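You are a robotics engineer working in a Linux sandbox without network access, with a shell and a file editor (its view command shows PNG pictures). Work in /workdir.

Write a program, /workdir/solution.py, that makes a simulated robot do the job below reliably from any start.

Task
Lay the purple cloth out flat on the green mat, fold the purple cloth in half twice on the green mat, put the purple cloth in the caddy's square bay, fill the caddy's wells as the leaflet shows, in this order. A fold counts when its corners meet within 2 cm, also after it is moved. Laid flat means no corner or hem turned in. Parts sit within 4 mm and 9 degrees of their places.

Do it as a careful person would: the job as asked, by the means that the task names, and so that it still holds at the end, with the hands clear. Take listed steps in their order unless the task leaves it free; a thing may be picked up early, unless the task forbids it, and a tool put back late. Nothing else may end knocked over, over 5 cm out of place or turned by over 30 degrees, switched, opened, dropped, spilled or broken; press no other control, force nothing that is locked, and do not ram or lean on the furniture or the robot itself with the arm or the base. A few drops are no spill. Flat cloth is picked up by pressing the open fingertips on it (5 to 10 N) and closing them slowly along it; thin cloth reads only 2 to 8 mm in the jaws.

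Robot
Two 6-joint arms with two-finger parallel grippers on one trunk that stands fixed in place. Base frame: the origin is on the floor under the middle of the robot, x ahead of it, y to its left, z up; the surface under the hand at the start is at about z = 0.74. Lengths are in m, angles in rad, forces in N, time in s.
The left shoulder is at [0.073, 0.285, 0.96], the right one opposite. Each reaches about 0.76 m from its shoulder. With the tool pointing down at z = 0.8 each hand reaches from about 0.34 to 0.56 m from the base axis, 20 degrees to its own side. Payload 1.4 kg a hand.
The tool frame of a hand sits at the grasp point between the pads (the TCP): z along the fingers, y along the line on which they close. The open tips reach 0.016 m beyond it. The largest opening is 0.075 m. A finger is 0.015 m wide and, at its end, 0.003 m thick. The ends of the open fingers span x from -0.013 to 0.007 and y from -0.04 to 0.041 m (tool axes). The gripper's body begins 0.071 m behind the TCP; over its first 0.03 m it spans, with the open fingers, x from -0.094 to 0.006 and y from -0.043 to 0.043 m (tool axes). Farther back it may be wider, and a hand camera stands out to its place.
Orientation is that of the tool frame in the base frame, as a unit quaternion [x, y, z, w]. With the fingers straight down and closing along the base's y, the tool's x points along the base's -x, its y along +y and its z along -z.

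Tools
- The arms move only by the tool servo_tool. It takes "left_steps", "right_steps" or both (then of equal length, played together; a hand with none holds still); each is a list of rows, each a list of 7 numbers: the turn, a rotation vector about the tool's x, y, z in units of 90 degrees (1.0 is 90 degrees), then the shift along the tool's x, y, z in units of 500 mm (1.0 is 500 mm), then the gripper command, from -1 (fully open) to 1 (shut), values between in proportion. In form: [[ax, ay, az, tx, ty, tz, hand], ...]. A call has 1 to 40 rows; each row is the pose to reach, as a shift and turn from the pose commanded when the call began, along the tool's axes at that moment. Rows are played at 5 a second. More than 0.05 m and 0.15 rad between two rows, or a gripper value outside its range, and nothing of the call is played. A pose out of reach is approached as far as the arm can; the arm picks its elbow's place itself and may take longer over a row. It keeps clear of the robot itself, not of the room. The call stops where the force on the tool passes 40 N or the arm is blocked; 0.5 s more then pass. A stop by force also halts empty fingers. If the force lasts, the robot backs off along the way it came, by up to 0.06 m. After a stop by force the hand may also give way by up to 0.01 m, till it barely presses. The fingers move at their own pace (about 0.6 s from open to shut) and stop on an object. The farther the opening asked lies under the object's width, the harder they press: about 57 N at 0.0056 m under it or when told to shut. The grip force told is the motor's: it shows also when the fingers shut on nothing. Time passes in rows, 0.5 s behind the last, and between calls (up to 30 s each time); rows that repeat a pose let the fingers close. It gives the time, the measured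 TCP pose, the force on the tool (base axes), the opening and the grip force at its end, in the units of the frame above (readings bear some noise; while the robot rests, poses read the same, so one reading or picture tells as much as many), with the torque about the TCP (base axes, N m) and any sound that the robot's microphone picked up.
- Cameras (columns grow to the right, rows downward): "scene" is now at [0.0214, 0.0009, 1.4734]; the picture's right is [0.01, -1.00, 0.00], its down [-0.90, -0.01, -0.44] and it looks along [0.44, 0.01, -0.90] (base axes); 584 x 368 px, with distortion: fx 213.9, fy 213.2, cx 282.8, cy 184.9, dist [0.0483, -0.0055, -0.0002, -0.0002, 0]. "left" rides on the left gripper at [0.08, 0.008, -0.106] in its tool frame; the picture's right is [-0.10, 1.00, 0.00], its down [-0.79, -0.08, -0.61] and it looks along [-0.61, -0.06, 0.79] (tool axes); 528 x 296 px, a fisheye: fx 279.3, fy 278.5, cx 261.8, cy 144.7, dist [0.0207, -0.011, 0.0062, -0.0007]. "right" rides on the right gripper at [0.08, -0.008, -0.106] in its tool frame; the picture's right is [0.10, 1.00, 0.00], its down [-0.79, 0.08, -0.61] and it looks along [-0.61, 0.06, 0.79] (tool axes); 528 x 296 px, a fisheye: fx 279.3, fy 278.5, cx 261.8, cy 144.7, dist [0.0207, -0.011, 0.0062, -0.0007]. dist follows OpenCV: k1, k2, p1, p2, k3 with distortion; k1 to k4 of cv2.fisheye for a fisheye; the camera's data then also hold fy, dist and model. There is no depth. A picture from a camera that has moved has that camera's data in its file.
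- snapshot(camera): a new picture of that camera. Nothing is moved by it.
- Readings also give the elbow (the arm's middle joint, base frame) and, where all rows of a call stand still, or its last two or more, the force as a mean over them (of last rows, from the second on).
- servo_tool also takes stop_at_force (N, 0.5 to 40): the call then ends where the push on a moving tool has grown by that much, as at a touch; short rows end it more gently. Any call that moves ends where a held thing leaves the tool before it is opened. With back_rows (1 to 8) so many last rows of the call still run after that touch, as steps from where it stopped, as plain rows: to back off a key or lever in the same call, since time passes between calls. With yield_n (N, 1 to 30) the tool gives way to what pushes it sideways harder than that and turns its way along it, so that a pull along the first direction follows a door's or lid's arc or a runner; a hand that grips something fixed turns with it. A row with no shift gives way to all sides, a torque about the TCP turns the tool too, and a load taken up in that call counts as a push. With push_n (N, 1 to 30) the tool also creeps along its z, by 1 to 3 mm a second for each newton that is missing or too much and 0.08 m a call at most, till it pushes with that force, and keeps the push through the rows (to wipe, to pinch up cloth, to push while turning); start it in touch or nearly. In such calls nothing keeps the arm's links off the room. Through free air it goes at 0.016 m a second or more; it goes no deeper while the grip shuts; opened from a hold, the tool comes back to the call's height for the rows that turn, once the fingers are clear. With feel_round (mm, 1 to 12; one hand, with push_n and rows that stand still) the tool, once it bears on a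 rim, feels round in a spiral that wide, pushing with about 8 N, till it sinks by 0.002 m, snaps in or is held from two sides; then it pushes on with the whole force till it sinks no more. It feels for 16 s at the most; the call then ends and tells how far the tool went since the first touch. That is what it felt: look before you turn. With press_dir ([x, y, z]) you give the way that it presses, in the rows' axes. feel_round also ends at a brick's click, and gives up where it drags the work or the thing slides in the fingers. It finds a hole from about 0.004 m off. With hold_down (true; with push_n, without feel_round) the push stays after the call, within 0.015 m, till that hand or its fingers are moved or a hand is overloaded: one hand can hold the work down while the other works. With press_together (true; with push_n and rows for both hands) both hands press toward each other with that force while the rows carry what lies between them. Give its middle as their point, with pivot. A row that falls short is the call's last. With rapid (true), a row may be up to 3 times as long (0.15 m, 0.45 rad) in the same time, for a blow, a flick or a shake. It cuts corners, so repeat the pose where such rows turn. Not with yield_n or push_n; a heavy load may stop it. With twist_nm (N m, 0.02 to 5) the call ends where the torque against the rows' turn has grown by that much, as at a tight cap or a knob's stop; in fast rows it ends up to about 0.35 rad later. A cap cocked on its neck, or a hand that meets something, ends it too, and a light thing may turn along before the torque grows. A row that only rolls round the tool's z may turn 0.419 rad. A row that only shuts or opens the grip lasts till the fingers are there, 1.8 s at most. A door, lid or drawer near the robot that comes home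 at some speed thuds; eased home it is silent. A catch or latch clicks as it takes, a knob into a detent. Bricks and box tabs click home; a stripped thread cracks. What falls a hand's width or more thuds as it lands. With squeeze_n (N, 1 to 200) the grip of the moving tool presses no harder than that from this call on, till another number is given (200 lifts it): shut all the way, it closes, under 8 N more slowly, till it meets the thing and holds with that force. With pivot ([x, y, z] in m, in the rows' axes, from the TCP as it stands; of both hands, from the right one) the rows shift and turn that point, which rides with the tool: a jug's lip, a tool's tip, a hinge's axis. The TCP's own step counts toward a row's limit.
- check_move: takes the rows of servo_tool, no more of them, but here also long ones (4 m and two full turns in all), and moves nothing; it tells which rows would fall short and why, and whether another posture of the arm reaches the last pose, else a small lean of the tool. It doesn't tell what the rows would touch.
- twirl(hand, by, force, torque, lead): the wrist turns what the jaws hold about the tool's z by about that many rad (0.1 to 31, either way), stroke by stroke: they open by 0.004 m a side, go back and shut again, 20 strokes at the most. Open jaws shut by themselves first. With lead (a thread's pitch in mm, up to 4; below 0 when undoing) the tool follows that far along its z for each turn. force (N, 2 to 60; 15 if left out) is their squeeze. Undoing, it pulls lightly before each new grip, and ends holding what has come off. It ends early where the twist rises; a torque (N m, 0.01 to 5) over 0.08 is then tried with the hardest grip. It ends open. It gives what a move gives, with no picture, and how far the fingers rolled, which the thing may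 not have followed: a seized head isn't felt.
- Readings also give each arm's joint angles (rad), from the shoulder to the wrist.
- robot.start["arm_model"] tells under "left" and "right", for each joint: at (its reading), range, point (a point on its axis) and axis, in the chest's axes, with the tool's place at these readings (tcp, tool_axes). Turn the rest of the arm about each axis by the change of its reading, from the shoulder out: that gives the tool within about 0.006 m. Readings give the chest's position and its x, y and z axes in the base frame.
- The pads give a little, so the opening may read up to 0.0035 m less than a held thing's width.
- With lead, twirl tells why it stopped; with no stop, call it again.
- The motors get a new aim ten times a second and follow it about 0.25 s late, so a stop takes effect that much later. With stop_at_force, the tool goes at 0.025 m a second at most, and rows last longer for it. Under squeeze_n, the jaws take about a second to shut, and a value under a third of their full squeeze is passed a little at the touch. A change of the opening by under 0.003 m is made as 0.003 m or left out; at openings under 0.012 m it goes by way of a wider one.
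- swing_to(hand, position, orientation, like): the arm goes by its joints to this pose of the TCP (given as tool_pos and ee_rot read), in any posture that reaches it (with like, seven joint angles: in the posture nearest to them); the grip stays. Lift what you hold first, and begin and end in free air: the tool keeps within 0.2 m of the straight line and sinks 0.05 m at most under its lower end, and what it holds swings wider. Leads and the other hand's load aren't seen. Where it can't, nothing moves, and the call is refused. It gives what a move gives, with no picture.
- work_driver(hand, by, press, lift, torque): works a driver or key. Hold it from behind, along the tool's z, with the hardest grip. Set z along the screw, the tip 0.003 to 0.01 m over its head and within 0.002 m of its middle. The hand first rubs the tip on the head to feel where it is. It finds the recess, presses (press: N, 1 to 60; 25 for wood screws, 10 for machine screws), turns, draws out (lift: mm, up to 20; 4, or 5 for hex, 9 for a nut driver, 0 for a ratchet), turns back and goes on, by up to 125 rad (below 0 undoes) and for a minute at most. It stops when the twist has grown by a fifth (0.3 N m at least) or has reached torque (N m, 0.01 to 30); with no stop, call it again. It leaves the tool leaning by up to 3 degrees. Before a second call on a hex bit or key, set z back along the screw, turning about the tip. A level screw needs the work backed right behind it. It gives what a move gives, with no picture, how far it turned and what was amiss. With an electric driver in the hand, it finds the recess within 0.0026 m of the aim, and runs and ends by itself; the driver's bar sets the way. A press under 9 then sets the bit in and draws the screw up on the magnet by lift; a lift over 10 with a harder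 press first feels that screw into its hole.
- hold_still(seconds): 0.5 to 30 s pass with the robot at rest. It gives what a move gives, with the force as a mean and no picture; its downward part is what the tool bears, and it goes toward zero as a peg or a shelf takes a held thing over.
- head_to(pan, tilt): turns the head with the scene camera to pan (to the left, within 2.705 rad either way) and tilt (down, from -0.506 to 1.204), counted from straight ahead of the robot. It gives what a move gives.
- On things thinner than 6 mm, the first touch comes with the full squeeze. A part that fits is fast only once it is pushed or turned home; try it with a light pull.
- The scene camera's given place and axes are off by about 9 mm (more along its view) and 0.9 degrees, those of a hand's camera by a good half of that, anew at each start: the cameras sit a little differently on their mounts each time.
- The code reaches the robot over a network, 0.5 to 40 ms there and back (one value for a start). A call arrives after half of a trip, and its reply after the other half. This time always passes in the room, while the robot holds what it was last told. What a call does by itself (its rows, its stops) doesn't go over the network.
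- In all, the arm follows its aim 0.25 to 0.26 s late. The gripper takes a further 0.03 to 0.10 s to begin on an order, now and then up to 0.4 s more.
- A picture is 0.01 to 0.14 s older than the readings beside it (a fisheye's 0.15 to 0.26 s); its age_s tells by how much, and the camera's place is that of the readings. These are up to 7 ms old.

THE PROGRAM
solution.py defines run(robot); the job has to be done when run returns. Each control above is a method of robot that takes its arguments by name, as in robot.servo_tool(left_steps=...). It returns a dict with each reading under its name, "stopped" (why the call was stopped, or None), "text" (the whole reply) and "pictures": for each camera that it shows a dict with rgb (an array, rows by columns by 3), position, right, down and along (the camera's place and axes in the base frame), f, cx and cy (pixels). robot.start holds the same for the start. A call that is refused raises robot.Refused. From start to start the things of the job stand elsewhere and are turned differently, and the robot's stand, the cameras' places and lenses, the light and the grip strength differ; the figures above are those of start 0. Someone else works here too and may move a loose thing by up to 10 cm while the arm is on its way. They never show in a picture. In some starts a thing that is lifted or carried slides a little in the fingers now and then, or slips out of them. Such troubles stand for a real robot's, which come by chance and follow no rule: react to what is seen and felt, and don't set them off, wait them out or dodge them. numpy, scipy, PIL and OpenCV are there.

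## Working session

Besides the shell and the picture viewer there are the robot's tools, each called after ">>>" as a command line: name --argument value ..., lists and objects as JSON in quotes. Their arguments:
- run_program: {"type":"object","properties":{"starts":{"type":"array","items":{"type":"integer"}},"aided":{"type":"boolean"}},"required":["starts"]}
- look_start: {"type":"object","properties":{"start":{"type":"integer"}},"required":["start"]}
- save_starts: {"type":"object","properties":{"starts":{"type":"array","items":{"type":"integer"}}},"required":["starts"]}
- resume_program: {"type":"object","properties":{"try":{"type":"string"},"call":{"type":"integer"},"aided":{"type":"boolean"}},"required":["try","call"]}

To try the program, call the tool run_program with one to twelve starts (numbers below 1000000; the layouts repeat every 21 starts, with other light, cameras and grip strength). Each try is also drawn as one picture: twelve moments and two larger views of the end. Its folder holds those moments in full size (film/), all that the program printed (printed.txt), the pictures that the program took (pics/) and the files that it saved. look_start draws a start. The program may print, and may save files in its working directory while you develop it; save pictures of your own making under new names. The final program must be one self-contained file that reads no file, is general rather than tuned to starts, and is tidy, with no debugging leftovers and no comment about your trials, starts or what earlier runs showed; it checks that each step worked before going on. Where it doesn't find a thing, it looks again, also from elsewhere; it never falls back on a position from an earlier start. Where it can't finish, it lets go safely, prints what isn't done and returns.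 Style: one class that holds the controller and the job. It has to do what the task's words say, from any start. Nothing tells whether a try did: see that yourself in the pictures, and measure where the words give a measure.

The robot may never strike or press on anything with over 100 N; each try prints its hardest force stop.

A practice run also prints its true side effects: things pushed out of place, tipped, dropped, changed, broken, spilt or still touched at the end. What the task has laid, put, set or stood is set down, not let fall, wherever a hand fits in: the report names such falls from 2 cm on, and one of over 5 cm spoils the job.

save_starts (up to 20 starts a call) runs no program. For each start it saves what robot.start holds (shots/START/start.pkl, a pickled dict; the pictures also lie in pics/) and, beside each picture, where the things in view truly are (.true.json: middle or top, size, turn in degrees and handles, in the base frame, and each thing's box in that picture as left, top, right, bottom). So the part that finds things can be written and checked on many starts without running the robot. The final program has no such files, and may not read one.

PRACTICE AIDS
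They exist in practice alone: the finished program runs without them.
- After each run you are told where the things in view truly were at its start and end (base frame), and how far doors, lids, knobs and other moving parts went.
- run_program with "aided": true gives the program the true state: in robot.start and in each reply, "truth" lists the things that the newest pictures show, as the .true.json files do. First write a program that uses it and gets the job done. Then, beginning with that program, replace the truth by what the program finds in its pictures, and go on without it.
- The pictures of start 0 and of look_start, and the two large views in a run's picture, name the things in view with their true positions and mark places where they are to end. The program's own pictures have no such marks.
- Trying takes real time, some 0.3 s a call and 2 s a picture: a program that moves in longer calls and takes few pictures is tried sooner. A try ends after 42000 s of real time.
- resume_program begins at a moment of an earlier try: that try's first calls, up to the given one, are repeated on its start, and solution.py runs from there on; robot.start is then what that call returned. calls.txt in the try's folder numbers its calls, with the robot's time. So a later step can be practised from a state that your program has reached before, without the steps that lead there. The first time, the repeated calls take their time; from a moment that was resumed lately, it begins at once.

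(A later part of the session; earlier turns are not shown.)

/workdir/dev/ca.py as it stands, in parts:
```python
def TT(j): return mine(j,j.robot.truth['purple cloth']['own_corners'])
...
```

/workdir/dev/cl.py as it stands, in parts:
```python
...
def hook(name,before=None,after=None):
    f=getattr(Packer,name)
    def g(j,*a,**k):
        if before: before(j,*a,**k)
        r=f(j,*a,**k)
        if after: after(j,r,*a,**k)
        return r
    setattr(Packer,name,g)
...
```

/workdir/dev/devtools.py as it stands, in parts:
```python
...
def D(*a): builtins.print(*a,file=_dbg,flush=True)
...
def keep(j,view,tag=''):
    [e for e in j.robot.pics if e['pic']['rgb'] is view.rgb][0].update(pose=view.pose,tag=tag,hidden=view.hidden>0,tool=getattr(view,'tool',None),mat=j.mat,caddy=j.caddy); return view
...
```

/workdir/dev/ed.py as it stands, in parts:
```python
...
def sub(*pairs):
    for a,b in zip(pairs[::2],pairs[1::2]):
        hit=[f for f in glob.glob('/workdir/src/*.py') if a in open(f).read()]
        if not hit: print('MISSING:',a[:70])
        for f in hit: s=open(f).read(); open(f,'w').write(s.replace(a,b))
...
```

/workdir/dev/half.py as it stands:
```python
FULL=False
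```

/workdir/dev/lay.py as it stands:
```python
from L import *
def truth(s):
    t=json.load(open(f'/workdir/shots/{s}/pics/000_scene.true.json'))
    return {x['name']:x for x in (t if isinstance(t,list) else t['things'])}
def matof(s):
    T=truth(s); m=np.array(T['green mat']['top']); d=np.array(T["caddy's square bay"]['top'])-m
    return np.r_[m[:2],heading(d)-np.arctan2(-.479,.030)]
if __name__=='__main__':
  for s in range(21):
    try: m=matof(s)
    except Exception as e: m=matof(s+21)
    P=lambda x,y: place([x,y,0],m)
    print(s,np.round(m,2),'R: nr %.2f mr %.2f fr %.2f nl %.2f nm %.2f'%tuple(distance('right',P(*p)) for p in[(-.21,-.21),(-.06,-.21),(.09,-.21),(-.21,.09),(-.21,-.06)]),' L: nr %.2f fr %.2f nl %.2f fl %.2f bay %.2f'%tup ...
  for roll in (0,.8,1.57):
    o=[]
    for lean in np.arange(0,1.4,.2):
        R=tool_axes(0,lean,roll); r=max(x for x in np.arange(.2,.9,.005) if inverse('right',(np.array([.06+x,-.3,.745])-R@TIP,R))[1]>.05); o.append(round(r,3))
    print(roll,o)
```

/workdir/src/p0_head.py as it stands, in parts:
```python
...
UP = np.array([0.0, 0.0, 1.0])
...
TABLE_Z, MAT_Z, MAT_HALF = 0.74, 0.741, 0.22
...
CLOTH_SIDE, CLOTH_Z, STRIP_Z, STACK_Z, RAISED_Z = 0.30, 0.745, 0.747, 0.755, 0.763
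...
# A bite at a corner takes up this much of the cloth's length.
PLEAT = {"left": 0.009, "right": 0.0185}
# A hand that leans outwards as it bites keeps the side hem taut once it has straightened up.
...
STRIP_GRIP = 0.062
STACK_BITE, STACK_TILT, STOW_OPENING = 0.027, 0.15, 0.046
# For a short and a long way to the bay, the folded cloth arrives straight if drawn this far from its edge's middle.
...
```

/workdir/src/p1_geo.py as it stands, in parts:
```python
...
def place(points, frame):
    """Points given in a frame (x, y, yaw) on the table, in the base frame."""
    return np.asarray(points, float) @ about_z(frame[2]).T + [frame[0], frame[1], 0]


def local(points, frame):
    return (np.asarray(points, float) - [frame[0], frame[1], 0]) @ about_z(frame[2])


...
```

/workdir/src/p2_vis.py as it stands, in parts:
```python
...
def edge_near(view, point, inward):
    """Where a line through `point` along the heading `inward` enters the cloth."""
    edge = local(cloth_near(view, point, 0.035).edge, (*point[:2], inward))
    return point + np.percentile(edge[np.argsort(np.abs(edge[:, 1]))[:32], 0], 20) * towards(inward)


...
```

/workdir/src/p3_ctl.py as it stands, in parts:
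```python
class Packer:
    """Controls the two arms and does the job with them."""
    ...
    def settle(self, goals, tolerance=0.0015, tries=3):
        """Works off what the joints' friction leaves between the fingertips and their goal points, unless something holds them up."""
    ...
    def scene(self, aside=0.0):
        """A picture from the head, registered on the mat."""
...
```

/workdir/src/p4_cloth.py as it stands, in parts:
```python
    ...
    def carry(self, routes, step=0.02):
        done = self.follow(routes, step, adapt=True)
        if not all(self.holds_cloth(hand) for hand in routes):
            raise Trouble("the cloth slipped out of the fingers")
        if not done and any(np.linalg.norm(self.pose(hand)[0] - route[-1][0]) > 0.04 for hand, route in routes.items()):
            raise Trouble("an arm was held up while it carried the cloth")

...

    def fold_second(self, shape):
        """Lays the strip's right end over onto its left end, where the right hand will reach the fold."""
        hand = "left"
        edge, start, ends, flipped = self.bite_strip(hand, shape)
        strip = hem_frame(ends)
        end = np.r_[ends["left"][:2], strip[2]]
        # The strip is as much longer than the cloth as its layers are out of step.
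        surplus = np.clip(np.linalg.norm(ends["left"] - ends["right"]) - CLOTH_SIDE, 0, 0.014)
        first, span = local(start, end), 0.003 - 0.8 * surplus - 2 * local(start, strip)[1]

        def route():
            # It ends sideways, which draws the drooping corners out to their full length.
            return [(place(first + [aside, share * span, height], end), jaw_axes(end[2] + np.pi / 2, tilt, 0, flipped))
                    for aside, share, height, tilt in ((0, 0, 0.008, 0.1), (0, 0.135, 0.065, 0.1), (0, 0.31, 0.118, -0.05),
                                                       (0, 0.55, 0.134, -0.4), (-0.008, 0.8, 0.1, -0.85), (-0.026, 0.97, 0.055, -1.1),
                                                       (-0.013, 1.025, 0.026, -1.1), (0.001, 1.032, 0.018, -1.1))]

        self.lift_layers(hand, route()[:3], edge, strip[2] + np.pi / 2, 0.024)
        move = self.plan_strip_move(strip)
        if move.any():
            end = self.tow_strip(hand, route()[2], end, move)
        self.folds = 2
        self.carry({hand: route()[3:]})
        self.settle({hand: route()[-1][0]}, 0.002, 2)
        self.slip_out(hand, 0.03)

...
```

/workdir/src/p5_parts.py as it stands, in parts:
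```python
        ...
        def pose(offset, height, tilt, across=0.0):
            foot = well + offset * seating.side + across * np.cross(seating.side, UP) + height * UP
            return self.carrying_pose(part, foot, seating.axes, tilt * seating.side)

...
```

```bash
cd /workdir && cat src/p3_ctl.py
```

```text
class Packer:
    """Controls the two arms and does the job with them."""

    def __init__(self, robot):
        self.robot = robot
        self.reply = robot.start
        self.command = {hand: self.joints(hand) for hand in SIDE}
        self.adrift = set(SIDE)
        self.opening = {hand: FULL_OPENING for hand in SIDE}
        self.errors = {hand: np.zeros(len(ARM_SPREAD)) for hand in SIDE}
        self.mount = {hand: camera_on_tool(hand, np.zeros(6)) for hand in SIDE}
        self.sightings = {hand: [] for hand in SIDE}
        self.scene_change = np.zeros(6)
        self.pan = self.gaze = None
        self.mat = self.sheet = None
        self.caddy = None
        self.folds = 0
        self.poses, self.held = {}, {}
        self.seated, self.lost = [], {}

    # ---- Moving the arms ---------------------------------------------------------------
    def read_pose(self, hand):
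        return (np.array(self.reply[hand + "_tool_pos"], float),
                Rotation.from_quat(self.reply[hand + "_ee_rot"]).as_matrix())

    def joints(self, hand):
        return inverse(hand, self.read_pose(hand))[0]

    def pose(self, hand):
        """The true place of the fingertips and the tool's true axes, as far as they are known."""
        point, axes = true_pose(hand, self.joints(hand), self.errors[hand])
        return point + axes @ TIP, axes

    def width(self, hand):
        return self.reply[hand + "_gripper_width"]

    def solve(self, hand, pose):
        """The joint readings at which the fingertips are truly at `pose`, and the reach left over."""
        goal = reading = pose[0] - pose[1] @ TIP, pose[1]
        for _ in range(3):
            q = inverse(hand, reading)[0]
            read, true = forward(hand, q), true_pose(hand, q, self.errors[hand])
            reading = goal[0] + read[0] - true[0], read[1] @ true[1].T @ goal[1]
        return inverse(hand, reading)

    def reach(self, hand, tip, axes, spare=0.08, give=0.0):
        """The pose with the fingertips at `tip` that the arm can take with the least change of `axes`.

        Where no axes will do, the tips may fall short by up to `give`.
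        """
        q = self.solve(hand, (tip, axes))[0]
        read, true = forward(hand, q), true_pose(hand, q, self.errors[hand])
        across, stretch = towards(bearing(hand, tip) - np.pi / 2), unit(np.cross(axes[:, 2], tip - arm_base(hand)))
        for lean, hinge in product(np.arange(0, 1.5, 0.02), (stretch, -across, across, towards(np.pi / 2))):
            trial = turn(lean * hinge) @ axes
            for _ in range(2):
                q, margin = inverse(hand, (tip - trial @ TIP + read[0] - true[0], read[1] @ true[1].T @ trial))
                trial = trial @ about_z(SIDE[hand] * (q[5] - np.clip(q[5], -MOST_ROLL, MOST_ROLL)))
            if margin > spare - 0.05 and self.solve(hand, (tip, trial))[1] > spare:
                return tip, trial
        if give > 0:
            return self.reach(hand, tip + 0.006 * unit(arm_base(hand) + [0.3, 0, 0] - tip), axes, spare, give - 0.006)
        raise Trouble(f"the {hand} hand cannot reach {np.round(tip, 2).tolist()}")

    def choose(self, hand, options, opening, moved=(), room=(-1, 0.004)):
        """The cheapest of these options (cost, poses, ...) whose poses the arm reaches with room for fingers and hand."""
        for option in sorted(options, key=lambda option: option[0]):
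            if all(inverse(hand, (pose[0] - pose[1] @ TIP, pose[1]))[1] > -0.2 and self.solve(hand, pose)[1] > 0.1
                   and np.greater(self.clearance(pose, opening, moved), room).all() for pose in option[1]):
                return option[1:]
        raise Trouble(f"the {hand} hand has no pose with enough room")

    def play(self, commands, openings=None, **options):
        """Plays equally long lists of joint commands. Tells whether they ran to their end."""
        count = len(next(iter(commands.values())))
        table = {hand: np.c_[np.r_[[self.command[hand]], rows],
                             np.r_[self.opening[hand],
                                   np.broadcast_to((openings or {}).get(hand, self.opening[hand]), count)]]
                 for hand, rows in commands.items()}

        def rows_at(hand, times):
            rows = np.array([np.interp(times, np.arange(count + 1), column) for column in table[hand].T]).T
            return rows, [forward(hand, row)[:2] for row in rows]

        times = np.arange(count + 1.0)
        for limits in ((0.047, 0.142), (0.049, 0.147), (0.049, 0.147)):
            sizes = np.max([[stride(a, b, *limits) for a, b in zip(poses, poses[1:])]
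                            for _, poses in (rows_at(hand, times) for hand in table)], 0)
            times = np.concatenate([[0]] + [np.linspace(a, b, int(size) + 2)[1:] for a, b, size in zip(times, times[1:], sizes)])
        for chunk in np.array_split(times[1:], (len(times) + 38) // 40):
            steps = {}
            for hand in table:
                (point, axes, _), (rows, poses) = forward(hand, self.command[hand]), rows_at(hand, chunk)
                steps[hand + "_steps"] = [np.r_[turn_of(axes.T @ pose[1]) / (np.pi / 2), axes.T @ (pose[0] - point) / 0.5,
                                                np.clip(1 - 2 * row[6] / FULL_OPENING, -1, 1)].tolist() for row, pose in zip(rows, poses)]
                self.command[hand], self.opening[hand] = rows[-1, :6], rows[-1, 6]
            self.reply = self.robot.servo_tool(**steps, **options)
            cut_short = self.reply["stopped"] or any("out of reach" in key for key in self.reply)
            if cut_short or "push_n" in options:
                self.command.update({hand: self.joints(hand) for hand in commands})
                self.adrift |= set(commands)
            if cut_short:
                return False
        return True

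    def drive(self, paths, openings=None, rest=0, **options):
        """Takes the joints along their paths, leading each by as much as its friction holds it back."""
        commands = {}
        for hand, path in paths.items():
            last = self.joints(hand)
            lead, commands[hand] = self.command[hand] - last, []
            limits = np.clip(lead, -1.7 * JOINT_LAG, -JOINT_LAG), np.clip(lead, JOINT_LAG, 1.7 * JOINT_LAG)
            for q in list(path) + [path[-1]] * rest:
                lead, last = np.clip(lead + 3 * (q - last), *limits), q
                commands[hand].append(q + lead)
        return self.play(commands, openings, **options)

    def follow(self, routes, step=0.03, openings=None, rest=0, adapt=False, **options):
        """Moves the fingertips in straight lines, the hands passing their n-th poses together.

        With `adapt` the hands lean and roll away from the given axes where their reach calls for it.
        """
        paths, last = {hand: [] for hand in routes}, {hand: self.pose(hand) for hand in routes}
        for stage in zip(*routes.values()):
            goals = dict(zip(routes, stage))
            count = 1 + int(max(stride(last[hand], goals[hand], step, min(0.12, 6 * step)) for hand in goals))
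            for hand, goal in goals.items():
                poses = [between(last[hand], goal, (i + 1) / count) for i in range(count)]
                paths[hand] += [self.solve(hand, self.reach(hand, *pose, give=0.03) if adapt else pose)[0]
                                for pose in poses]
            last = goals
        return self.drive(paths, openings, rest, **options)

    def swing(self, goals, openings=None, rest=0):
        """Moves the hands through free air, each joint turning evenly."""
        ends = {hand: (self.joints(hand), self.solve(hand, goal)[0]) for hand, goal in goals.items()}
        count = 1
        for hand in goals:
            poses = [forward(hand, q)[:2] for q in np.linspace(*ends[hand], 9)]
            count = max(count, 1 + int(8 * max(stride(a, b, 0.045, 0.135) for a, b in zip(poses, poses[1:]))))
        return self.drive({hand: np.linspace(*ends[hand], count + 1)[1:] for hand in goals}, openings, rest)

    def settle(self, goals, tolerance=0.0015, tries=3):
        """Works off what the joints' friction leaves between the fingertips and their goal points, unless something holds them up."""
        for _ in range(tries):
            commands = {}
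            for hand, goal in goals.items():
                miss, (point, axes), q = goal - self.pose(hand)[0], self.read_pose(hand), self.joints(hand)
                if np.linalg.norm(miss) > tolerance and unit(miss) @ self.reply[hand + "_force"] > -12:
                    change = inverse(hand, (point + miss, axes))[0] - q
                    slack = np.maximum(JOINT_LAG - np.sign(change) * (self.command[hand] - q), 0)
                    commands[hand] = [self.command[hand] + change + 0.8 * slack * np.clip(change / 0.002, -1, 1)]
            if not commands or not self.play(commands):
                return

    def press(self, hands, force=7.0):
        """Lowers fingertips that are about to touch till they bear on what lies under them."""
        heights = {hand: np.inf for hand in hands}
        for _ in range(8):
            commands = {}
            for hand, before in heights.items():
                heights[hand], push = self.pose(hand)[0][2], self.reply[hand + "_force"][2]
                if push < force or (push < 2 * force and before - heights[hand] > 0.0012):
                    point, axes, _ = forward(hand, self.command[hand])
                    depth = np.clip(0.0015 * (force - push), 0.003, 0.008)
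                    commands[hand] = [inverse(hand, (point - depth * UP, axes))[0]]
            if not commands or not self.play(commands):
                return

    def grip(self, openings, rows=1, **options):
        widths = {hand: np.linspace(self.opening[hand], end, rows + 1)[1:] for hand, end in openings.items()}
        return (self.play({hand: [self.command[hand]] * rows for hand in openings}, widths, **options)
                or self.play({hand: [self.command[hand]] for hand in openings}, openings, **options))

    def rise(self, *hands, z=0.9):
        """Lifts the hands clear, and there pins down any command that a stop has left unknown."""
        poses = {hand: self.pose(hand) for hand in hands}
        routes = {hand: [(at_height(tip, z), axes)] for hand, (tip, axes) in poses.items() if tip[2] < z - 0.01}
        if routes:
            self.follow(routes, 0.03, adapt=True)
        for hand in sorted(self.adrift & set(hands)):
            q = self.joints(hand)
            with suppress(self.robot.Refused):
                self.reply = self.robot.swing_to(
                    hand=hand, position=list(self.reply[hand + "_tool_pos"]),
                    orientation=list(self.reply[hand + "_ee_rot"]), like=list(self.reply[hand + "_joint angles"]))
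                self.command[hand] = q
                self.adrift.remove(hand)

    def park(self, *hands):
        """Takes the hands out of the scene camera's sight."""
        hands = hands or tuple(SIDE)
        self.rise(*hands)
        self.swing({hand: (arm_base(hand) + [0.02, 0.23 * SIDE[hand], 0.015], tool_axes(1.48 * SIDE[hand], 0.1))
                    for hand in hands}, {hand: FULL_OPENING for hand in hands})

    # ---- Looking -----------------------------------------------------------------------
    def snapshot(self, camera):
        view = make_view(self.robot.snapshot(camera=camera)["pictures"][camera])
        if camera in SIDE:
            read_axes = view.pose[1] @ camera_on_tool(camera, np.zeros(6))[1].T
            view.joints, view.opening = inverse(camera, (self.read_pose(camera)[0], read_axes))[0], self.width(camera)
        return view

    def landmarks(self, eye, things):
        edges = mat_edges(self.mat) if "mat" in things else []
        if "caddy" in things and np.linalg.norm(eye[:2] - self.caddy[:2]) < 0.42:
            edges += caddy_edges(self.caddy, eye, self.seated)
        return edges

    def turn_head(self, pan):
        if pan != self.pan:
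            self.robot.head_to(pan=float(pan), tilt=1.0)
            self.reply, self.pan = self.robot.hold_still(seconds=0.5), pan

    def scene(self, aside=0.0):
        """A picture from the head, registered on the mat."""
        self.turn_head(self.gaze + aside)
        view = self.snapshot("scene")
        given = view.pose

        def pose_for(change):
            return compose(given, nudged((np.zeros(3), np.eye(3)), self.scene_change + change))

        change, _, count = fit_edges(view, pose_for, lambda eye: mat_edges(self.mat),
                                     np.array([0.002] * 3 + [0.004] * 3), (4, 2.5))
        view.pose = pose_for(change if count > 30 else np.zeros(6))
        return view

    def look(self, hand, things=("mat", "caddy")):
        """A picture from a resting hand, registered on the edges of these things."""
        self.reply = self.robot.hold_still(seconds=0.5)
        view = self.snapshot(hand)
        self.register(hand, view, things)
        return view

    def register(self, hand, view, things, coarse=False):
        """Finds the hand's true pose from its picture, and learns the arm's errors from it."""
        mount = self.mount[hand]
        tool, fingers = true_pose(hand, view.joints, self.errors[hand]), hand_mask(view, mount, view.opening)
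        view.pose = compose(tool, mount)
        view.hidden = np.max([fingers] + [part_mask(view, part, compose(tool, (foot + TIP, axes))) for part, (foot, axes) in self.held.items()]
                             + [part_mask(view, part, pose) / 2 for part, pose in self.poses.items() if part not in self.held], 0)
        spread, reaches, rings = np.array([0.003] * 3 + [0.007] * 3), (7, 4, 2.5), 1 if "mat" in things else 2
        if coarse:
            spread, reaches, rings = np.array([0.015] * 3 + [0.05] * 3), (45, 30, 18, 10, 6, 3, 2.5), 0
        change, weight, view.support = search_edges(view, lambda change: compose(nudged(tool, change), mount),
                                                    lambda eye: self.landmarks(eye, things), spread, reaches, rings)
        view.tool, view.hidden = nudged(tool, change), fingers
        view.pose = compose(view.tool, mount)
        if view.support >= 25:
            certainty = np.linalg.inv(4 * np.linalg.inv(weight + np.diag(spread ** -2.0) / 50)
                                      + np.diag([0.0008] * 3 + [0.002] * 3) ** 2)
            self.sightings[hand].append((view.joints, view.tool, np.linalg.cholesky(certainty).T))
            self.fit_arm(hand)

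    def fit_arm(self, hand):
        """Fits the arm's errors to its sightings, most closely in postures like the last one."""
        errors, last = self.errors[hand], self.sightings[hand][-1][0]
        for _ in range(3):
            slopes, misses = [np.diag(1 / ARM_SPREAD)], [-errors / ARM_SPREAD]
            for q, seen, weight in self.sightings[hand][-40:]:
                pose, slope = true_pose(hand, q, errors, slopes=True)
                miss = weight @ np.r_[seen[0] - pose[0], turn_of(seen[1] @ pose[1].T)]
                trust = 1 / np.sqrt(1 + miss @ miss / 12) / np.hypot(1, np.linalg.norm(q - last) / 0.3)
                slopes.append(trust * weight @ slope)
                misses.append(trust * miss)
            errors = errors + np.linalg.lstsq(np.concatenate(slopes), np.concatenate(misses), rcond=None)[0]
        self.errors[hand] = errors

    def viewpoint(self, hand, target, away=0.3, roll=0.0, lowest=0.865, slant=0.0):
        """A reachable pose from which the hand's camera sees `target` just clear of the fingertips."""
        facing, (eye, lens) = bearing(hand, target), self.mount[hand]
        sight, options = unit(lens @ [0, -0.27, 1]), []
        for swivel, lean in product((0, 0.5, -0.5, 1, -1), np.arange(-0.7, 0.75, 0.05)):
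            axes = tool_axes(facing, lean, roll + swivel)
            cost = abs(np.arccos(-(axes @ sight)[2]) - slant) + abs(swivel)
            options += [(cost + 3 * extra, (target - axes @ (eye + (away + extra) * sight - TIP), axes))
                        for extra in np.arange(0, 0.2, 0.02)]
        for _, pose in sorted(options, key=lambda option: option[0]):
            if pose[0][2] >= lowest and distance(hand, pose[0]) > 0.15 and inverse(hand, (pose[0] - pose[1] @ TIP, pose[1]))[1] > 0.25:
                return pose
        raise Trouble(f"the {hand} hand cannot look at {np.round(target, 2).tolist()}")

    def find_mat(self):
        """Turns the head till the mat is found, then centres it between mat and caddy."""
        for pan in (0.0, 0.6, -0.6):
            self.turn_head(pan)
            view = self.snapshot("scene")
            steps = np.arange(-1.0, 1.0, 0.004)
            points = grid((0, 0, 0), steps[steps > 0.05], steps, MAT_Z)
            green = cv2.morphologyEx((sample(view.green, project(view, points)) > 0.5).astype(np.uint8),
                                     cv2.MORPH_OPEN, np.ones((5, 5), np.uint8))
            count, labels, stats, _ = cv2.connectedComponentsWithStats(green)
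            if count < 2 or stats[1:, 4].max() * 0.004 ** 2 < 0.08:
                continue
            patch = points[labels == 1 + stats[1:, 4].argmax()]
            yaw = wrap(np.radians(cv2.minAreaRect(patch[:, :2].astype(np.float32))[2]), np.pi / 2)
            square = local(patch, (0, 0, yaw))
            middle = place([square[:, 0].max() - MAT_HALF, square[:, 1].min() + MAT_HALF, 0], (0, 0, yaw))
            self.mat = np.r_[middle[:2], yaw]
            self.gaze = heading(place([0, -0.2, TABLE_Z], self.mat))
            self.turn_head(self.gaze)
            view = self.snapshot("scene")
            given, frame = view.pose, self.mat

            def pose_for(change):
                eye, axes = compose(given, nudged((np.zeros(3), np.eye(3)), change))
                moved = frame + change[6:]
                return place(local(eye, moved), frame), about_z(-change[8]) @ axes

            change, _, count = fit_edges(view, pose_for, lambda eye: mat_edges(frame),
                                         np.array([0.007] * 3 + [0.01] * 3 + [0.05, 0.05, 0.1]), (12, 7, 4, 2.5))
            if count > 60:
                self.mat, self.scene_change = frame + change[6:], change[:6]
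                return
        raise Trouble("the green mat is not to be seen")

    def calibrate(self, hand):
        """Learns how the camera sits on the hand and how the arm errs, from views of the mat."""
        corner = place([-0.08, -0.1 if hand == "left" else -0.22, MAT_Z], self.mat)
        shots = [(corner, 0.36, 0.0, 0.6), (corner, 0.36, 1.0, 0.6), (corner, 0.36, -1.0, 0.6),
                 (place([0.18, -0.2, MAT_Z], self.mat), 0.3, 0.0, 0.8),
                 (place([0.16, 0.16 if hand == "left" else -0.2, MAT_Z], self.mat), 0.3, 0.5 * SIDE[hand], 0.5),
                 (place([-0.15, -0.2, MAT_Z], self.mat), 0.3, -0.4, 0.3)]
        views = []
        for target, away, roll, slant in shots:
            with suppress(Trouble):
                pose = self.viewpoint(hand, target, away, roll, 0.885, slant)
                self.swing({hand: pose}, {hand: 0.0 if len(views) % 2 else FULL_OPENING}, rest=2)
                views.append(self.snapshot(hand))
        shift, spread = np.zeros(6), np.array([0.004] * 3 + [0.006] * 3)
        for reach in (22, 12, 6, 3, 2):
            matches = [(view, *match_edges(view, finger_edges(view.opening), reach, camera_on_tool(hand, shift)))
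                       for view in views]

            def misfit(trial):
                mount = camera_on_tool(hand, trial)
                return np.concatenate([((project(view, points, mount) - pixels) * normals).sum(1) * 4 / reach
                                       for view, points, pixels, normals in matches] + [trial / spread])

            shift = least_squares(misfit, shift, loss="soft_l1", x_scale=spread).x
        self.mount[hand] = camera_on_tool(hand, shift)
        for coarse in (True, True, False):
            self.sightings[hand] = []
            for view in views:
                self.register(hand, view, ("mat",), coarse)
        if len(self.sightings[hand]) < 3:
            raise Trouble(f"the {hand} hand's camera does not find the mat")
```

```bash
cd /workdir && cat dev/ed.py | head -30; cat dev/e60.py; cat dev/cl.py | head -40; cat dev/t114.py; cat dev/par.txt; cat dev/t107.py
```

```text
import glob
def sub(*pairs):
    for a,b in zip(pairs[::2],pairs[1::2]):
        hit=[f for f in glob.glob('/workdir/src/*.py') if a in open(f).read()]
        if not hit: print('MISSING:',a[:70])
        for f in hit: s=open(f).read(); open(f,'w').write(s.replace(a,b))
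def cut(a,z,b):
    hit=[f for f in glob.glob('/workdir/src/*.py') if a in open(f).read()]
    assert len(hit)==1,(a,hit); s=open(hit[0]).read(); i=s.index(a); k=s.index(z,i+1) if z else len(s)
    open(hit[0],'w').write(s[:i]+b+s[k:])
import re
def swap(name,new):
    for p in glob.glob('/workdir/src/*.py'):
        s=open(p).read(); m=re.search(r'^    def %s\(.*?(?=\n    def |\n    @|\n    # ----|\Z)'%name,s,re.S|re.M)
        if m: open(p,'w').write(s[:m.start()]+new+s[m.end()+(0 if new else 1):]); return
    print('MISSING',name)
hook('plan_towing',after=lambda j,r,h,*a: setattr(j,'pt',h[0]+'%.1f'%r[0][1][2,0]))
hook('stow',after=lambda j,r,*a: D(j.pt))
_g=Packer.grip
def g2(j,o,*a,**k):
    r=_g(j,o,*a,**k); n=traceback.extract_stack()[-2].name
    if n in('scoop_corner','nip_corner') and 0 in o.values(): D(n[0]+'%.1f'%(1e3*j.width(list(o)[0])))
    return r
Packer.grip=g2
hook('bite',after=lambda j,r,g,*a,**k: D('w'+'/'.join('%.1f'%(1e3*j.width(h)) for h in g)))
def experiment(j):
    if j.reply['t']>1:
        V=nextv(); globals().update(V.get('G',{})); back(j,*V['at']); j.folds=V.get('folds',j.folds); lf=j.lay_flat; j.lay_flat=lambda: (setattr(j,'lay_flat',lf),j.survey_cloth())[1]
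    else: begin(j)
    j.pack_cloth(); D("C"+ii(local(TT(j)[2],j.caddy)[:2]-BAY_MIDDLE),j.robot.truth["purple cloth"]["top_z"])
    if FULL: D('PARTS'); mark(j,'parts'); j.fill_wells(); j.survey_cloth()
import glob
def M(j,x,y,z=.742): return place([x,y,z],j.mat)
def mm(j,P): return np.round(local(P,j.mat)*1e3).astype(int).tolist()
def rep(j,h,tag=''):
    R=j.pose(h)[1]
    D(tag,h,'tip',mm(j,j.pose(h)[0]),'w %.1f'%(1e3*j.width(h)),'F',j.reply[h+'_force'],'y_z %.2f x_z %.2f'%(R[2,1],R[2,0]),'n',j.robot.n)
def variant(): return eval(open('/workdir/dev/variant.txt').read())
def back(j,run,tag):
    restore(j,f'/workdir/runs/{run}/state_{tag}.pkl')
    for e in pickle.load(open(f'/workdir/runs/{run}/log.pkl','rb')): j.robot.truth.update({t['name']:t for t in e['truth'] or [] if 'cloth' not in t['name'] and t['name'] not in j.robot.truth})
def tc(j,tag):
    c=j.robot.truth['purple cloth']; P=np.round(local(c['own_corners'],true_mat(j))*1e3).astype(int)
    D(tag,P.tolist(),'open',c['lies_open'],'top',c['top_z']); return P
def hook(name,before=None,after=None):
    f=getattr(Packer,name)
    def g(j,*a,**k):
        if before: before(j,*a,**k)
        r=f(j,*a,**k)
        if after: after(j,r,*a,**k)
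        return r
    setattr(Packer,name,g)
def who(): return [f.name for f in traceback.extract_stack() if f.name not in('g','<lambda>','who','look','scene','<dictcomp>','<listcomp>')][-1]
hook('look',after=lambda j,v,h,*a,**k: keep(j,v,who()+' '+h[0]+str(j.robot.n)))
hook('scene',after=lambda j,v,*a,**k: keep(j,v,'scene'+str(j.robot.n)))
def nextv():
    V=variant(); n=int(open('/workdir/dev/count.txt').read()); open('/workdir/dev/count.txt','w').write(str(n+1)); D(V[n%len(V)].get('n',n)); return V[n%len(V)]
def gaps(j,tag):
    c=j.robot.truth['purple cloth']; P=np.round(local(c['own_corners'],true_mat(j))*1e3).astype(int)[:,:2]
    if tag=='f1': D(tag,'A-D',*(P[0]-P[3]),'B-C',*(P[1]-P[2]),'top',c['top_z'])
    else: D(tag,'C',*P[2],'A',*(P[0]-P[2]),'B',*(P[1]-P[2]),'D',*(P[3]-P[2]),'MAX',round(cdist(P,P).max()),'top',c['top_z'])
from lay import *
np.set_printoptions(precision=2,suppress=True,linewidth=200)
R=[]
for d in sorted(sum([glob.glob('/workdir/runs/'+p) for p in sys.argv[1].split(',')],[])):
    s=int(d.split('start')[1])%21
    try: tm=matof(s)
    except Exception: tm=matof(s+21)
    L=load(d); E=[e for e in L if e.get('tag','').startswith('stow')]
    if not E: continue
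    e=E[0]; sc=[x for x in L if x['cam']=='scene' and 'pose' in x and x['n']<e['n']][-1]
    c=[x for x in e['truth'] if x['name']=='purple cloth'][0]; T=place(local(c['own_corners'],tm),e['mat'])
    sh=cloth_near(vw(e),at_height(T.mean(0)+about_z(e['mat'][2])@[.075,-.075,0],STACK_Z),.15); fr,size,seen=cloth_box(sh,e['mat'][2])
    fr=np.r_[T[2,:2],heading(seen[3]-seen[0])]; P=1e3*local(T,fr)
    y=[-1e3*local(edge_near(vw(q),place([x,-.145,STACK_Z],fr),fr[2]+np.pi/2),fr)[1] for q in(e,sc) for x in(.03,.06)]
    R.append([s,*y,P[3,1],(P[0,1]+P[3,1])/2])
R=np.array(R); builtins.print((R[:,3:5]-R[:,1:3]).mean(0),(R[:,3:5]-R[:,1:3]).std(0)); builtins.print(np.corrcoef(R.T)[-2:]); builtins.print((R[:,5:6]+2*R[:,1:5]).std(0))
PAR[212]=(3,.8,10.5,18.5,9,1)
from lay import *
import re,pickle,os
from scipy.optimize import minimize
np.set_printoptions(precision=1,suppress=True,linewidth=200)
# run: (span const incl. share, slope, shift, pleatR, pleatL, aside)
PAR={208:(3.2,0,12,18,10.5,1),210:(0,0,9,19,10.5,1),211:(3,1.3,10.5,18,10.5,1)}
exec(open('par.txt').read())
C=pickle.load(open('t107.pkl','rb')) if os.path.exists('t107.pkl') else {}
for r in PAR:
  for d in sorted(glob.glob('/workdir/runs/%s_*'%r)):
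    if d in C: continue
    t=open(d+'/dbg.txt').read(); s=int(d.split('start')[1])%21
    m=re.findall(r'^@\d+ A(\S+)/(\S+) B(\S+)/(\S+) D(\S+)/(\S+) M(\d+)',t,re.M)
    if len(m)<2: continue
    try: tm=matof(s)
    except Exception: tm=matof(s+21)
    E=[e for e in load(d) if e.get('tag','').startswith('bite_strip')][-3:]; c=[x for x in E[0]['truth'] if x['name']=='purple cloth'][0]; T=place(local(c['own_corners'],tm),E[0]['mat']); f=heading(T[2]-T[3])-np.pi/2
    l=outer_corner(vw(E[0]),at_height(T[1],STRIP_Z),f,1); rr=outer_corner(vw(E[1]),at_height(T[3],STRIP_Z),f,-1)
    C[d]=[r,s,1e3*np.linalg.norm(l-rr),*map(float,m[0][:6]),*map(float,m[-1][:6])]
pickle.dump(C,open('t107.pkl','wb'))
R=np.array([v for v in C.values() if v[0] in PAR]); sur=np.clip(R[:,2]-300,0,14); P=np.array([PAR[int(r)] for r in R[:,0]])
def M(P):
    P=np.concatenate([P,0*P[...,:1,:]],-2); return np.linalg.norm(P[...,:,None,:]-P[...,None,:,:],axis=-1).max((-1,-2))
def both(p):
    dl=(p[0]-p[1]*sur)-(P[:,0]-P[:,1]*sur); ds=p[2]-P[:,2]; ax=p[3]-P[:,3]; bx=p[4]-P[:,4]; a=p[5]-P[:,5]
    X=np.stack([ax+a,dl-ds,bx,ds,a,dl],1).reshape(-1,3,2); return M(R[:,3:9].reshape(-1,3,2)+X),M(R[:,9:15].reshape(-1,3,2)+X)
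def f(p,soft=2): return (1/(1+np.exp((20-np.maximum(*both(p)))/soft))).mean()
now=PAR[max(PAR)]
for p in now,minimize(f,now).x:
    builtins.print(np.array(p),'%.2f %.2f'%(f(p),f(p,.05)),len(R),'mat',np.sort(both(p)[0])[-8:],'bay',np.sort(both(p)[1])[-8:])
```

```bash
cd /workdir && cat dev/pa.py dev/ca.py | head -80; sed -n 245,300p src/p2_vis.py
```

```text
def TP(j,p): 
    t=j.robot.truth[p.name]; return at_height(mine(j,t['centre']),t['foot_top_z'][0]),t['tilt']
def TC(j):
    c=j.robot.truth["caddy's square bay"]
    if not hasattr(j,'c0'): j.c0=c['yaw']
    f=np.r_[mine(j,c['top'])[:2],j.mat[2]+np.radians(c['yaw']-j.c0)]; return np.r_[place([0,-.061,0],f)[:2],f[2]]
def TW(j,p): return place(at_height(WELLS[p.well],WELL_Z),TC(j))
def ii(v): return '(%s)'%' '.join('%.0f'%(1e3*x) for x in v)
hook('spot_part',after=lambda j,r,p,*a: D('\n#'+p.name[:5],'' if r else 'NOTFOUND'))
hook('measure_caddy',after=lambda j,r: D('cad'+ii(j.caddy-TC(j))))
hook('grasp_part',after=lambda j,r,p,t,a,*x: D('l%.1f h%.0f'%(np.arccos(-a[2,2]),1e3*(j.pose('right')[0][2]-.74))))
def _lu(j,r,p,g): D('n1()')
hook('line_up',after=_lu)
_last={}
def _sv(j,v):
    keep(j,v,'XS')
    for q in PARTS:
        if q not in j.seated:
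            P,t=TP(j,q); P[2]=.74; f=j.poses[q]
            if np.linalg.norm(P-_last.get(q,P))>.004: D('MOVED',q.name[:5],ii((P-_last[q])[:2]),t)
            _last[q]=P
            if np.linalg.norm(P-spot_under(q,f))>.025 or (t>45)!=(f[1][2,2]<.5): D('WRONG',q.name[:5],ii((spot_under(q,f)-P)[:2]),'L' if f[1][2,2]<.5 else 'U')
    c=TC(j)
    if np.abs(c-_last.get('c',c)).max()>.01: D('CADDY',ii(local(at_height(c,0),_last['c'])[:2]),'%.0fdeg'%np.degrees(c[2]-_last['c'][2]))
    _last['c']=c
hook('survey_table',after=_sv)
hook('slide_caddy',before=lambda j,s: D('\n#slide',ii(s[:2])))
hook('set_aside',before=lambda j,p: D('aside'))
_cw=Packer.check_well
def cw(j,p):
    try: _cw(j,p)
    finally: P,t=TP(j,p); D('OK' if t<5 and P[2]<.749 else 'BAD %s %d'%(ii(P-TW(j,p)),t))
Packer.check_well=cw
def TT(j): return mine(j,j.robot.truth['purple cloth']['own_corners'])
def gaps(j,tag=''):
    P=np.round(local(TT(j),j.mat)*1e3).astype(int)[:,:2]; f=lambda v:'%d/%d'%tuple(v)
    D(tag+('A%s B%s'%(f(P[0]-P[3]),f(P[1]-P[2])) if j.folds==1 else 'A%s B%s D%s M%d'%(f(P[0]-P[2]),f(P[1]-P[2]),f(P[3]-P[2]),round(cdist(P,P).max()))))
def _sc(j,s):
    keep(j,s.view,'Xc%d'%j.folds); n=j.robot.n; pickle.dump(state(j),open(f'state_{n}.pkl','wb')); z=cloth_box(s,j.mat[2])[1]; c=j.robot.truth['purple cloth']; T=TT(j)
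    if c['lies_open']>.6: D('@%d'%n,'open',c['lies_open'],'s%.0f'%(1e3*np.linalg.norm(T-np.roll(T,1,0),axis=1).min())+('' if j.lies_flat(s) else ' NOTFLAT'))
    elif j.folds: gaps(j,'@%d '%n+('' if j.looks_folded(s) else 'ODD%s%.2f '%(ii(z),s.area/z.prod())))
hook('survey_cloth',after=_sc)

def begin(j):
    j.park(); j.find_mat(); true_mat(j); TC(j)
    for h in SIDE: j.calibrate(h); j.park(h)
    j.survey_table(); j.sheet=j.best_place([.15,.15],j.sheet_strains)
def bayshot(j):
    h='right'; j.rise(h); j.swing({h:j.viewpoint(h,place([.02,.061,.76],j.caddy),.3)},{h:FULL_OPENING}); keep(j,j.look(h),'XBay')
    D('C'+ii(local(TT(j)[2],j.caddy)[:2]-BAY_MIDDLE),'top',j.robot.truth['purple cloth']['top_z'])
def _t0(j,*a): j.snapshot('left'); j.T0=TT(j)
def _t1(j,r,h,raised,end,shift):
    T=TT(j); a=local(j.T0,end); b=local(T,r); D('tow%.0f'%(1e3*np.linalg.norm(shift))+ii(local(at_height(r,0),end)[:2])+'%.0fdeg'%np.degrees(r[2]-end[2]))
hook('tow_strip',before=_t0,after=_t1)
    steps = np.diff([np.log(sample(view.value, spot) + 0.02) for spot in pixels], axis=0)
    step = np.clip((steps[1] - (steps[0] + steps[2]) / 2) / 0.12, -1, 1)
    inside = cv2.erode(view.purple, np.ones((3, 3), np.uint8))
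    return np.abs((step * sample(inside, pixels[0]) * sample(inside, pixels[3])).mean(1)).max()


def cloth_near(view, point, half=0.08):
    steps = np.arange(-half, half, 0.001)
    shape = cloth_shape(view, (point[0], point[1], 0), steps, steps, point[2])
    if shape is None:
        raise Trouble("the cloth is not where it was expected")
    return shape


def corner_near(view, point, outward, within=0.035):
    """The cloth's corner that points `outward` close to `point`."""
    costs = [(np.linalg.norm(corner.point - point) + 0.3 * corner.share, corner)
             for corner in cloth_near(view, point).corners
             if corner.outward @ outward > 0.6 and np.linalg.norm(corner.point - point) < within]
    if not costs:
        raise Trouble("a corner of the cloth is not where it was expected")
    return min(costs, key=lambda entry: entry[0])[1]


def outer_corner(view, point, facing, side):
    """The near corner, on this side, of a box round all the layers that end close to `point`."""
    for half in (0.06, 0.04):
        edge = local(cloth_near(view, point, half).edge, (0, 0, facing))
        point = place([np.percentile(edge[:, 0], 5), np.percentile(edge[:, 1], 50 + 45 * side), point[2]], (0, 0, facing))
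    return point


def edge_near(view, point, inward):
    """Where a line through `point` along the heading `inward` enters the cloth."""
    edge = local(cloth_near(view, point, 0.035).edge, (*point[:2], inward))
    return point + np.percentile(edge[np.argsort(np.abs(edge[:, 1]))[:32], 0], 20) * towards(inward)


def corner_at(corner, z):
    """The corner moved along its line of sight to another height."""
    ray = corner.point - corner.eye
    return corner._replace(point=corner.eye + ray * (z - corner.eye[2]) / ray[2])


def cloth_box(shape, yaw):
    """The smallest box round the cloth: its frame, its sides, and the cloth's own corners in it.

    The corners come in the order near right, near left, far left, far right.
    """
    turned = np.radians(cv2.minAreaRect(shape.edge[:, :2].astype(np.float32))[2])
    yaw += wrap(turned - yaw, np.pi / 2)
    edge = local(shape.edge, (0, 0, yaw))
    frame = np.r_[place((edge.min(0) + edge.max(0)) / 2, (0, 0, yaw))[:2], yaw]
    corners = shape.edge[(edge[:, :2] @ [[-1, -1, 1, 1], [-1, 1, 1, -1]]).argmax(0)]
    return frame, np.ptp(edge[:, :2], axis=0), corners
```

```bash
cd /workdir/dev && python3 - <<'Q'
from ed import *
sub('PLEAT = {"left": 0.009, "right": 0.0185}','PLEAT = {"left": 0.0075, "right": 0.02}',
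    'local(start, end), 0.003 - 0.8 * surplus','local(start, end), 0.0023 - 0.8 * surplus',
    '(-0.013, 1.025, 0.026, -1.1), (0.001, 1.032, 0.018, -1.1))]','(-0.014, 1.025, 0.026, -1.1), (-0.001, 1.032, 0.018, -1.1))]',
'''        self.carry({hand: route()[3:]})
        self.settle({hand: route()[-1][0]}, 0.002, 2)
''','''        self.carry({hand: route()[3:6]})
        span += self.shortfall(end, surplus)
        self.carry({hand: route()[6:]})
        self.settle({hand: route()[-1][0]}, 0.002, 2)
''',
'''    def fold_second(self, shape):
''','''    def shortfall(self, end, surplus):
        """How much farther the strip's raised end has to go, as told by the place where the fold has begun to form."""
        crease = edge_near(self.scene(), place([0.03, -0.16, STACK_Z], end), end[2] + np.pi / 2)
        self.crease = -local(crease, end)[1]
        return np.clip(CREASE_GAIN * (self.crease - CREASE_AT - 0.5 * surplus), -0.008, 0.01)

    def fold_second(self, shape):
''',
'STACK_BITE, STACK_TILT, STOW','CREASE_GAIN, CREASE_AT = 0, 0.16\nSTACK_BITE, STACK_TILT, STOW')
Q
cat > e86.py <<'Q'
def _sf(j,r,end,sur):
    j.e86=end; keep(j,j.last86,'Xk5'); T=1e3*local(TT(j),end)
    D('K c5=%.1f sur=%.1f fix=%.1f tip=%.1f/%.1f'%(1e3*j.crease,1e3*sur,1e3*r,*(1e3*local(j.pose('left')[0]-MAT_Z*UP,end)[1:])),'B%.0f C%.0f'%(T[1,1],T[2,1]))
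hook('shortfall',after=_sf)
_scn=Packer.scene
def scn(j,*a):
    v=_scn(j,*a); Packer.last86=v; return v
Packer.scene=scn
def _so(j,h,o):
    if h=='left' and o==.03 and hasattr(j,'e86'):
        D('K tip=%.1f/%.1f'%(*(1e3*local(j.pose('left')[0]-MAT_Z*UP,j.e86)[1:]),)); del j.e86
hook('slip_out',before=_so)
Q
cd .. && ./mk.sh dev/cl.py dev/pa.py dev/ca.py dev/half.py dev/e60.py dev/e86.py; echo "PAR[213]=(2.3,.8,10.5,20,7.5,-1)" >> dev/par.txt
```

```text
NO ATTR last86 2218
NO ATTR pt 2203
```

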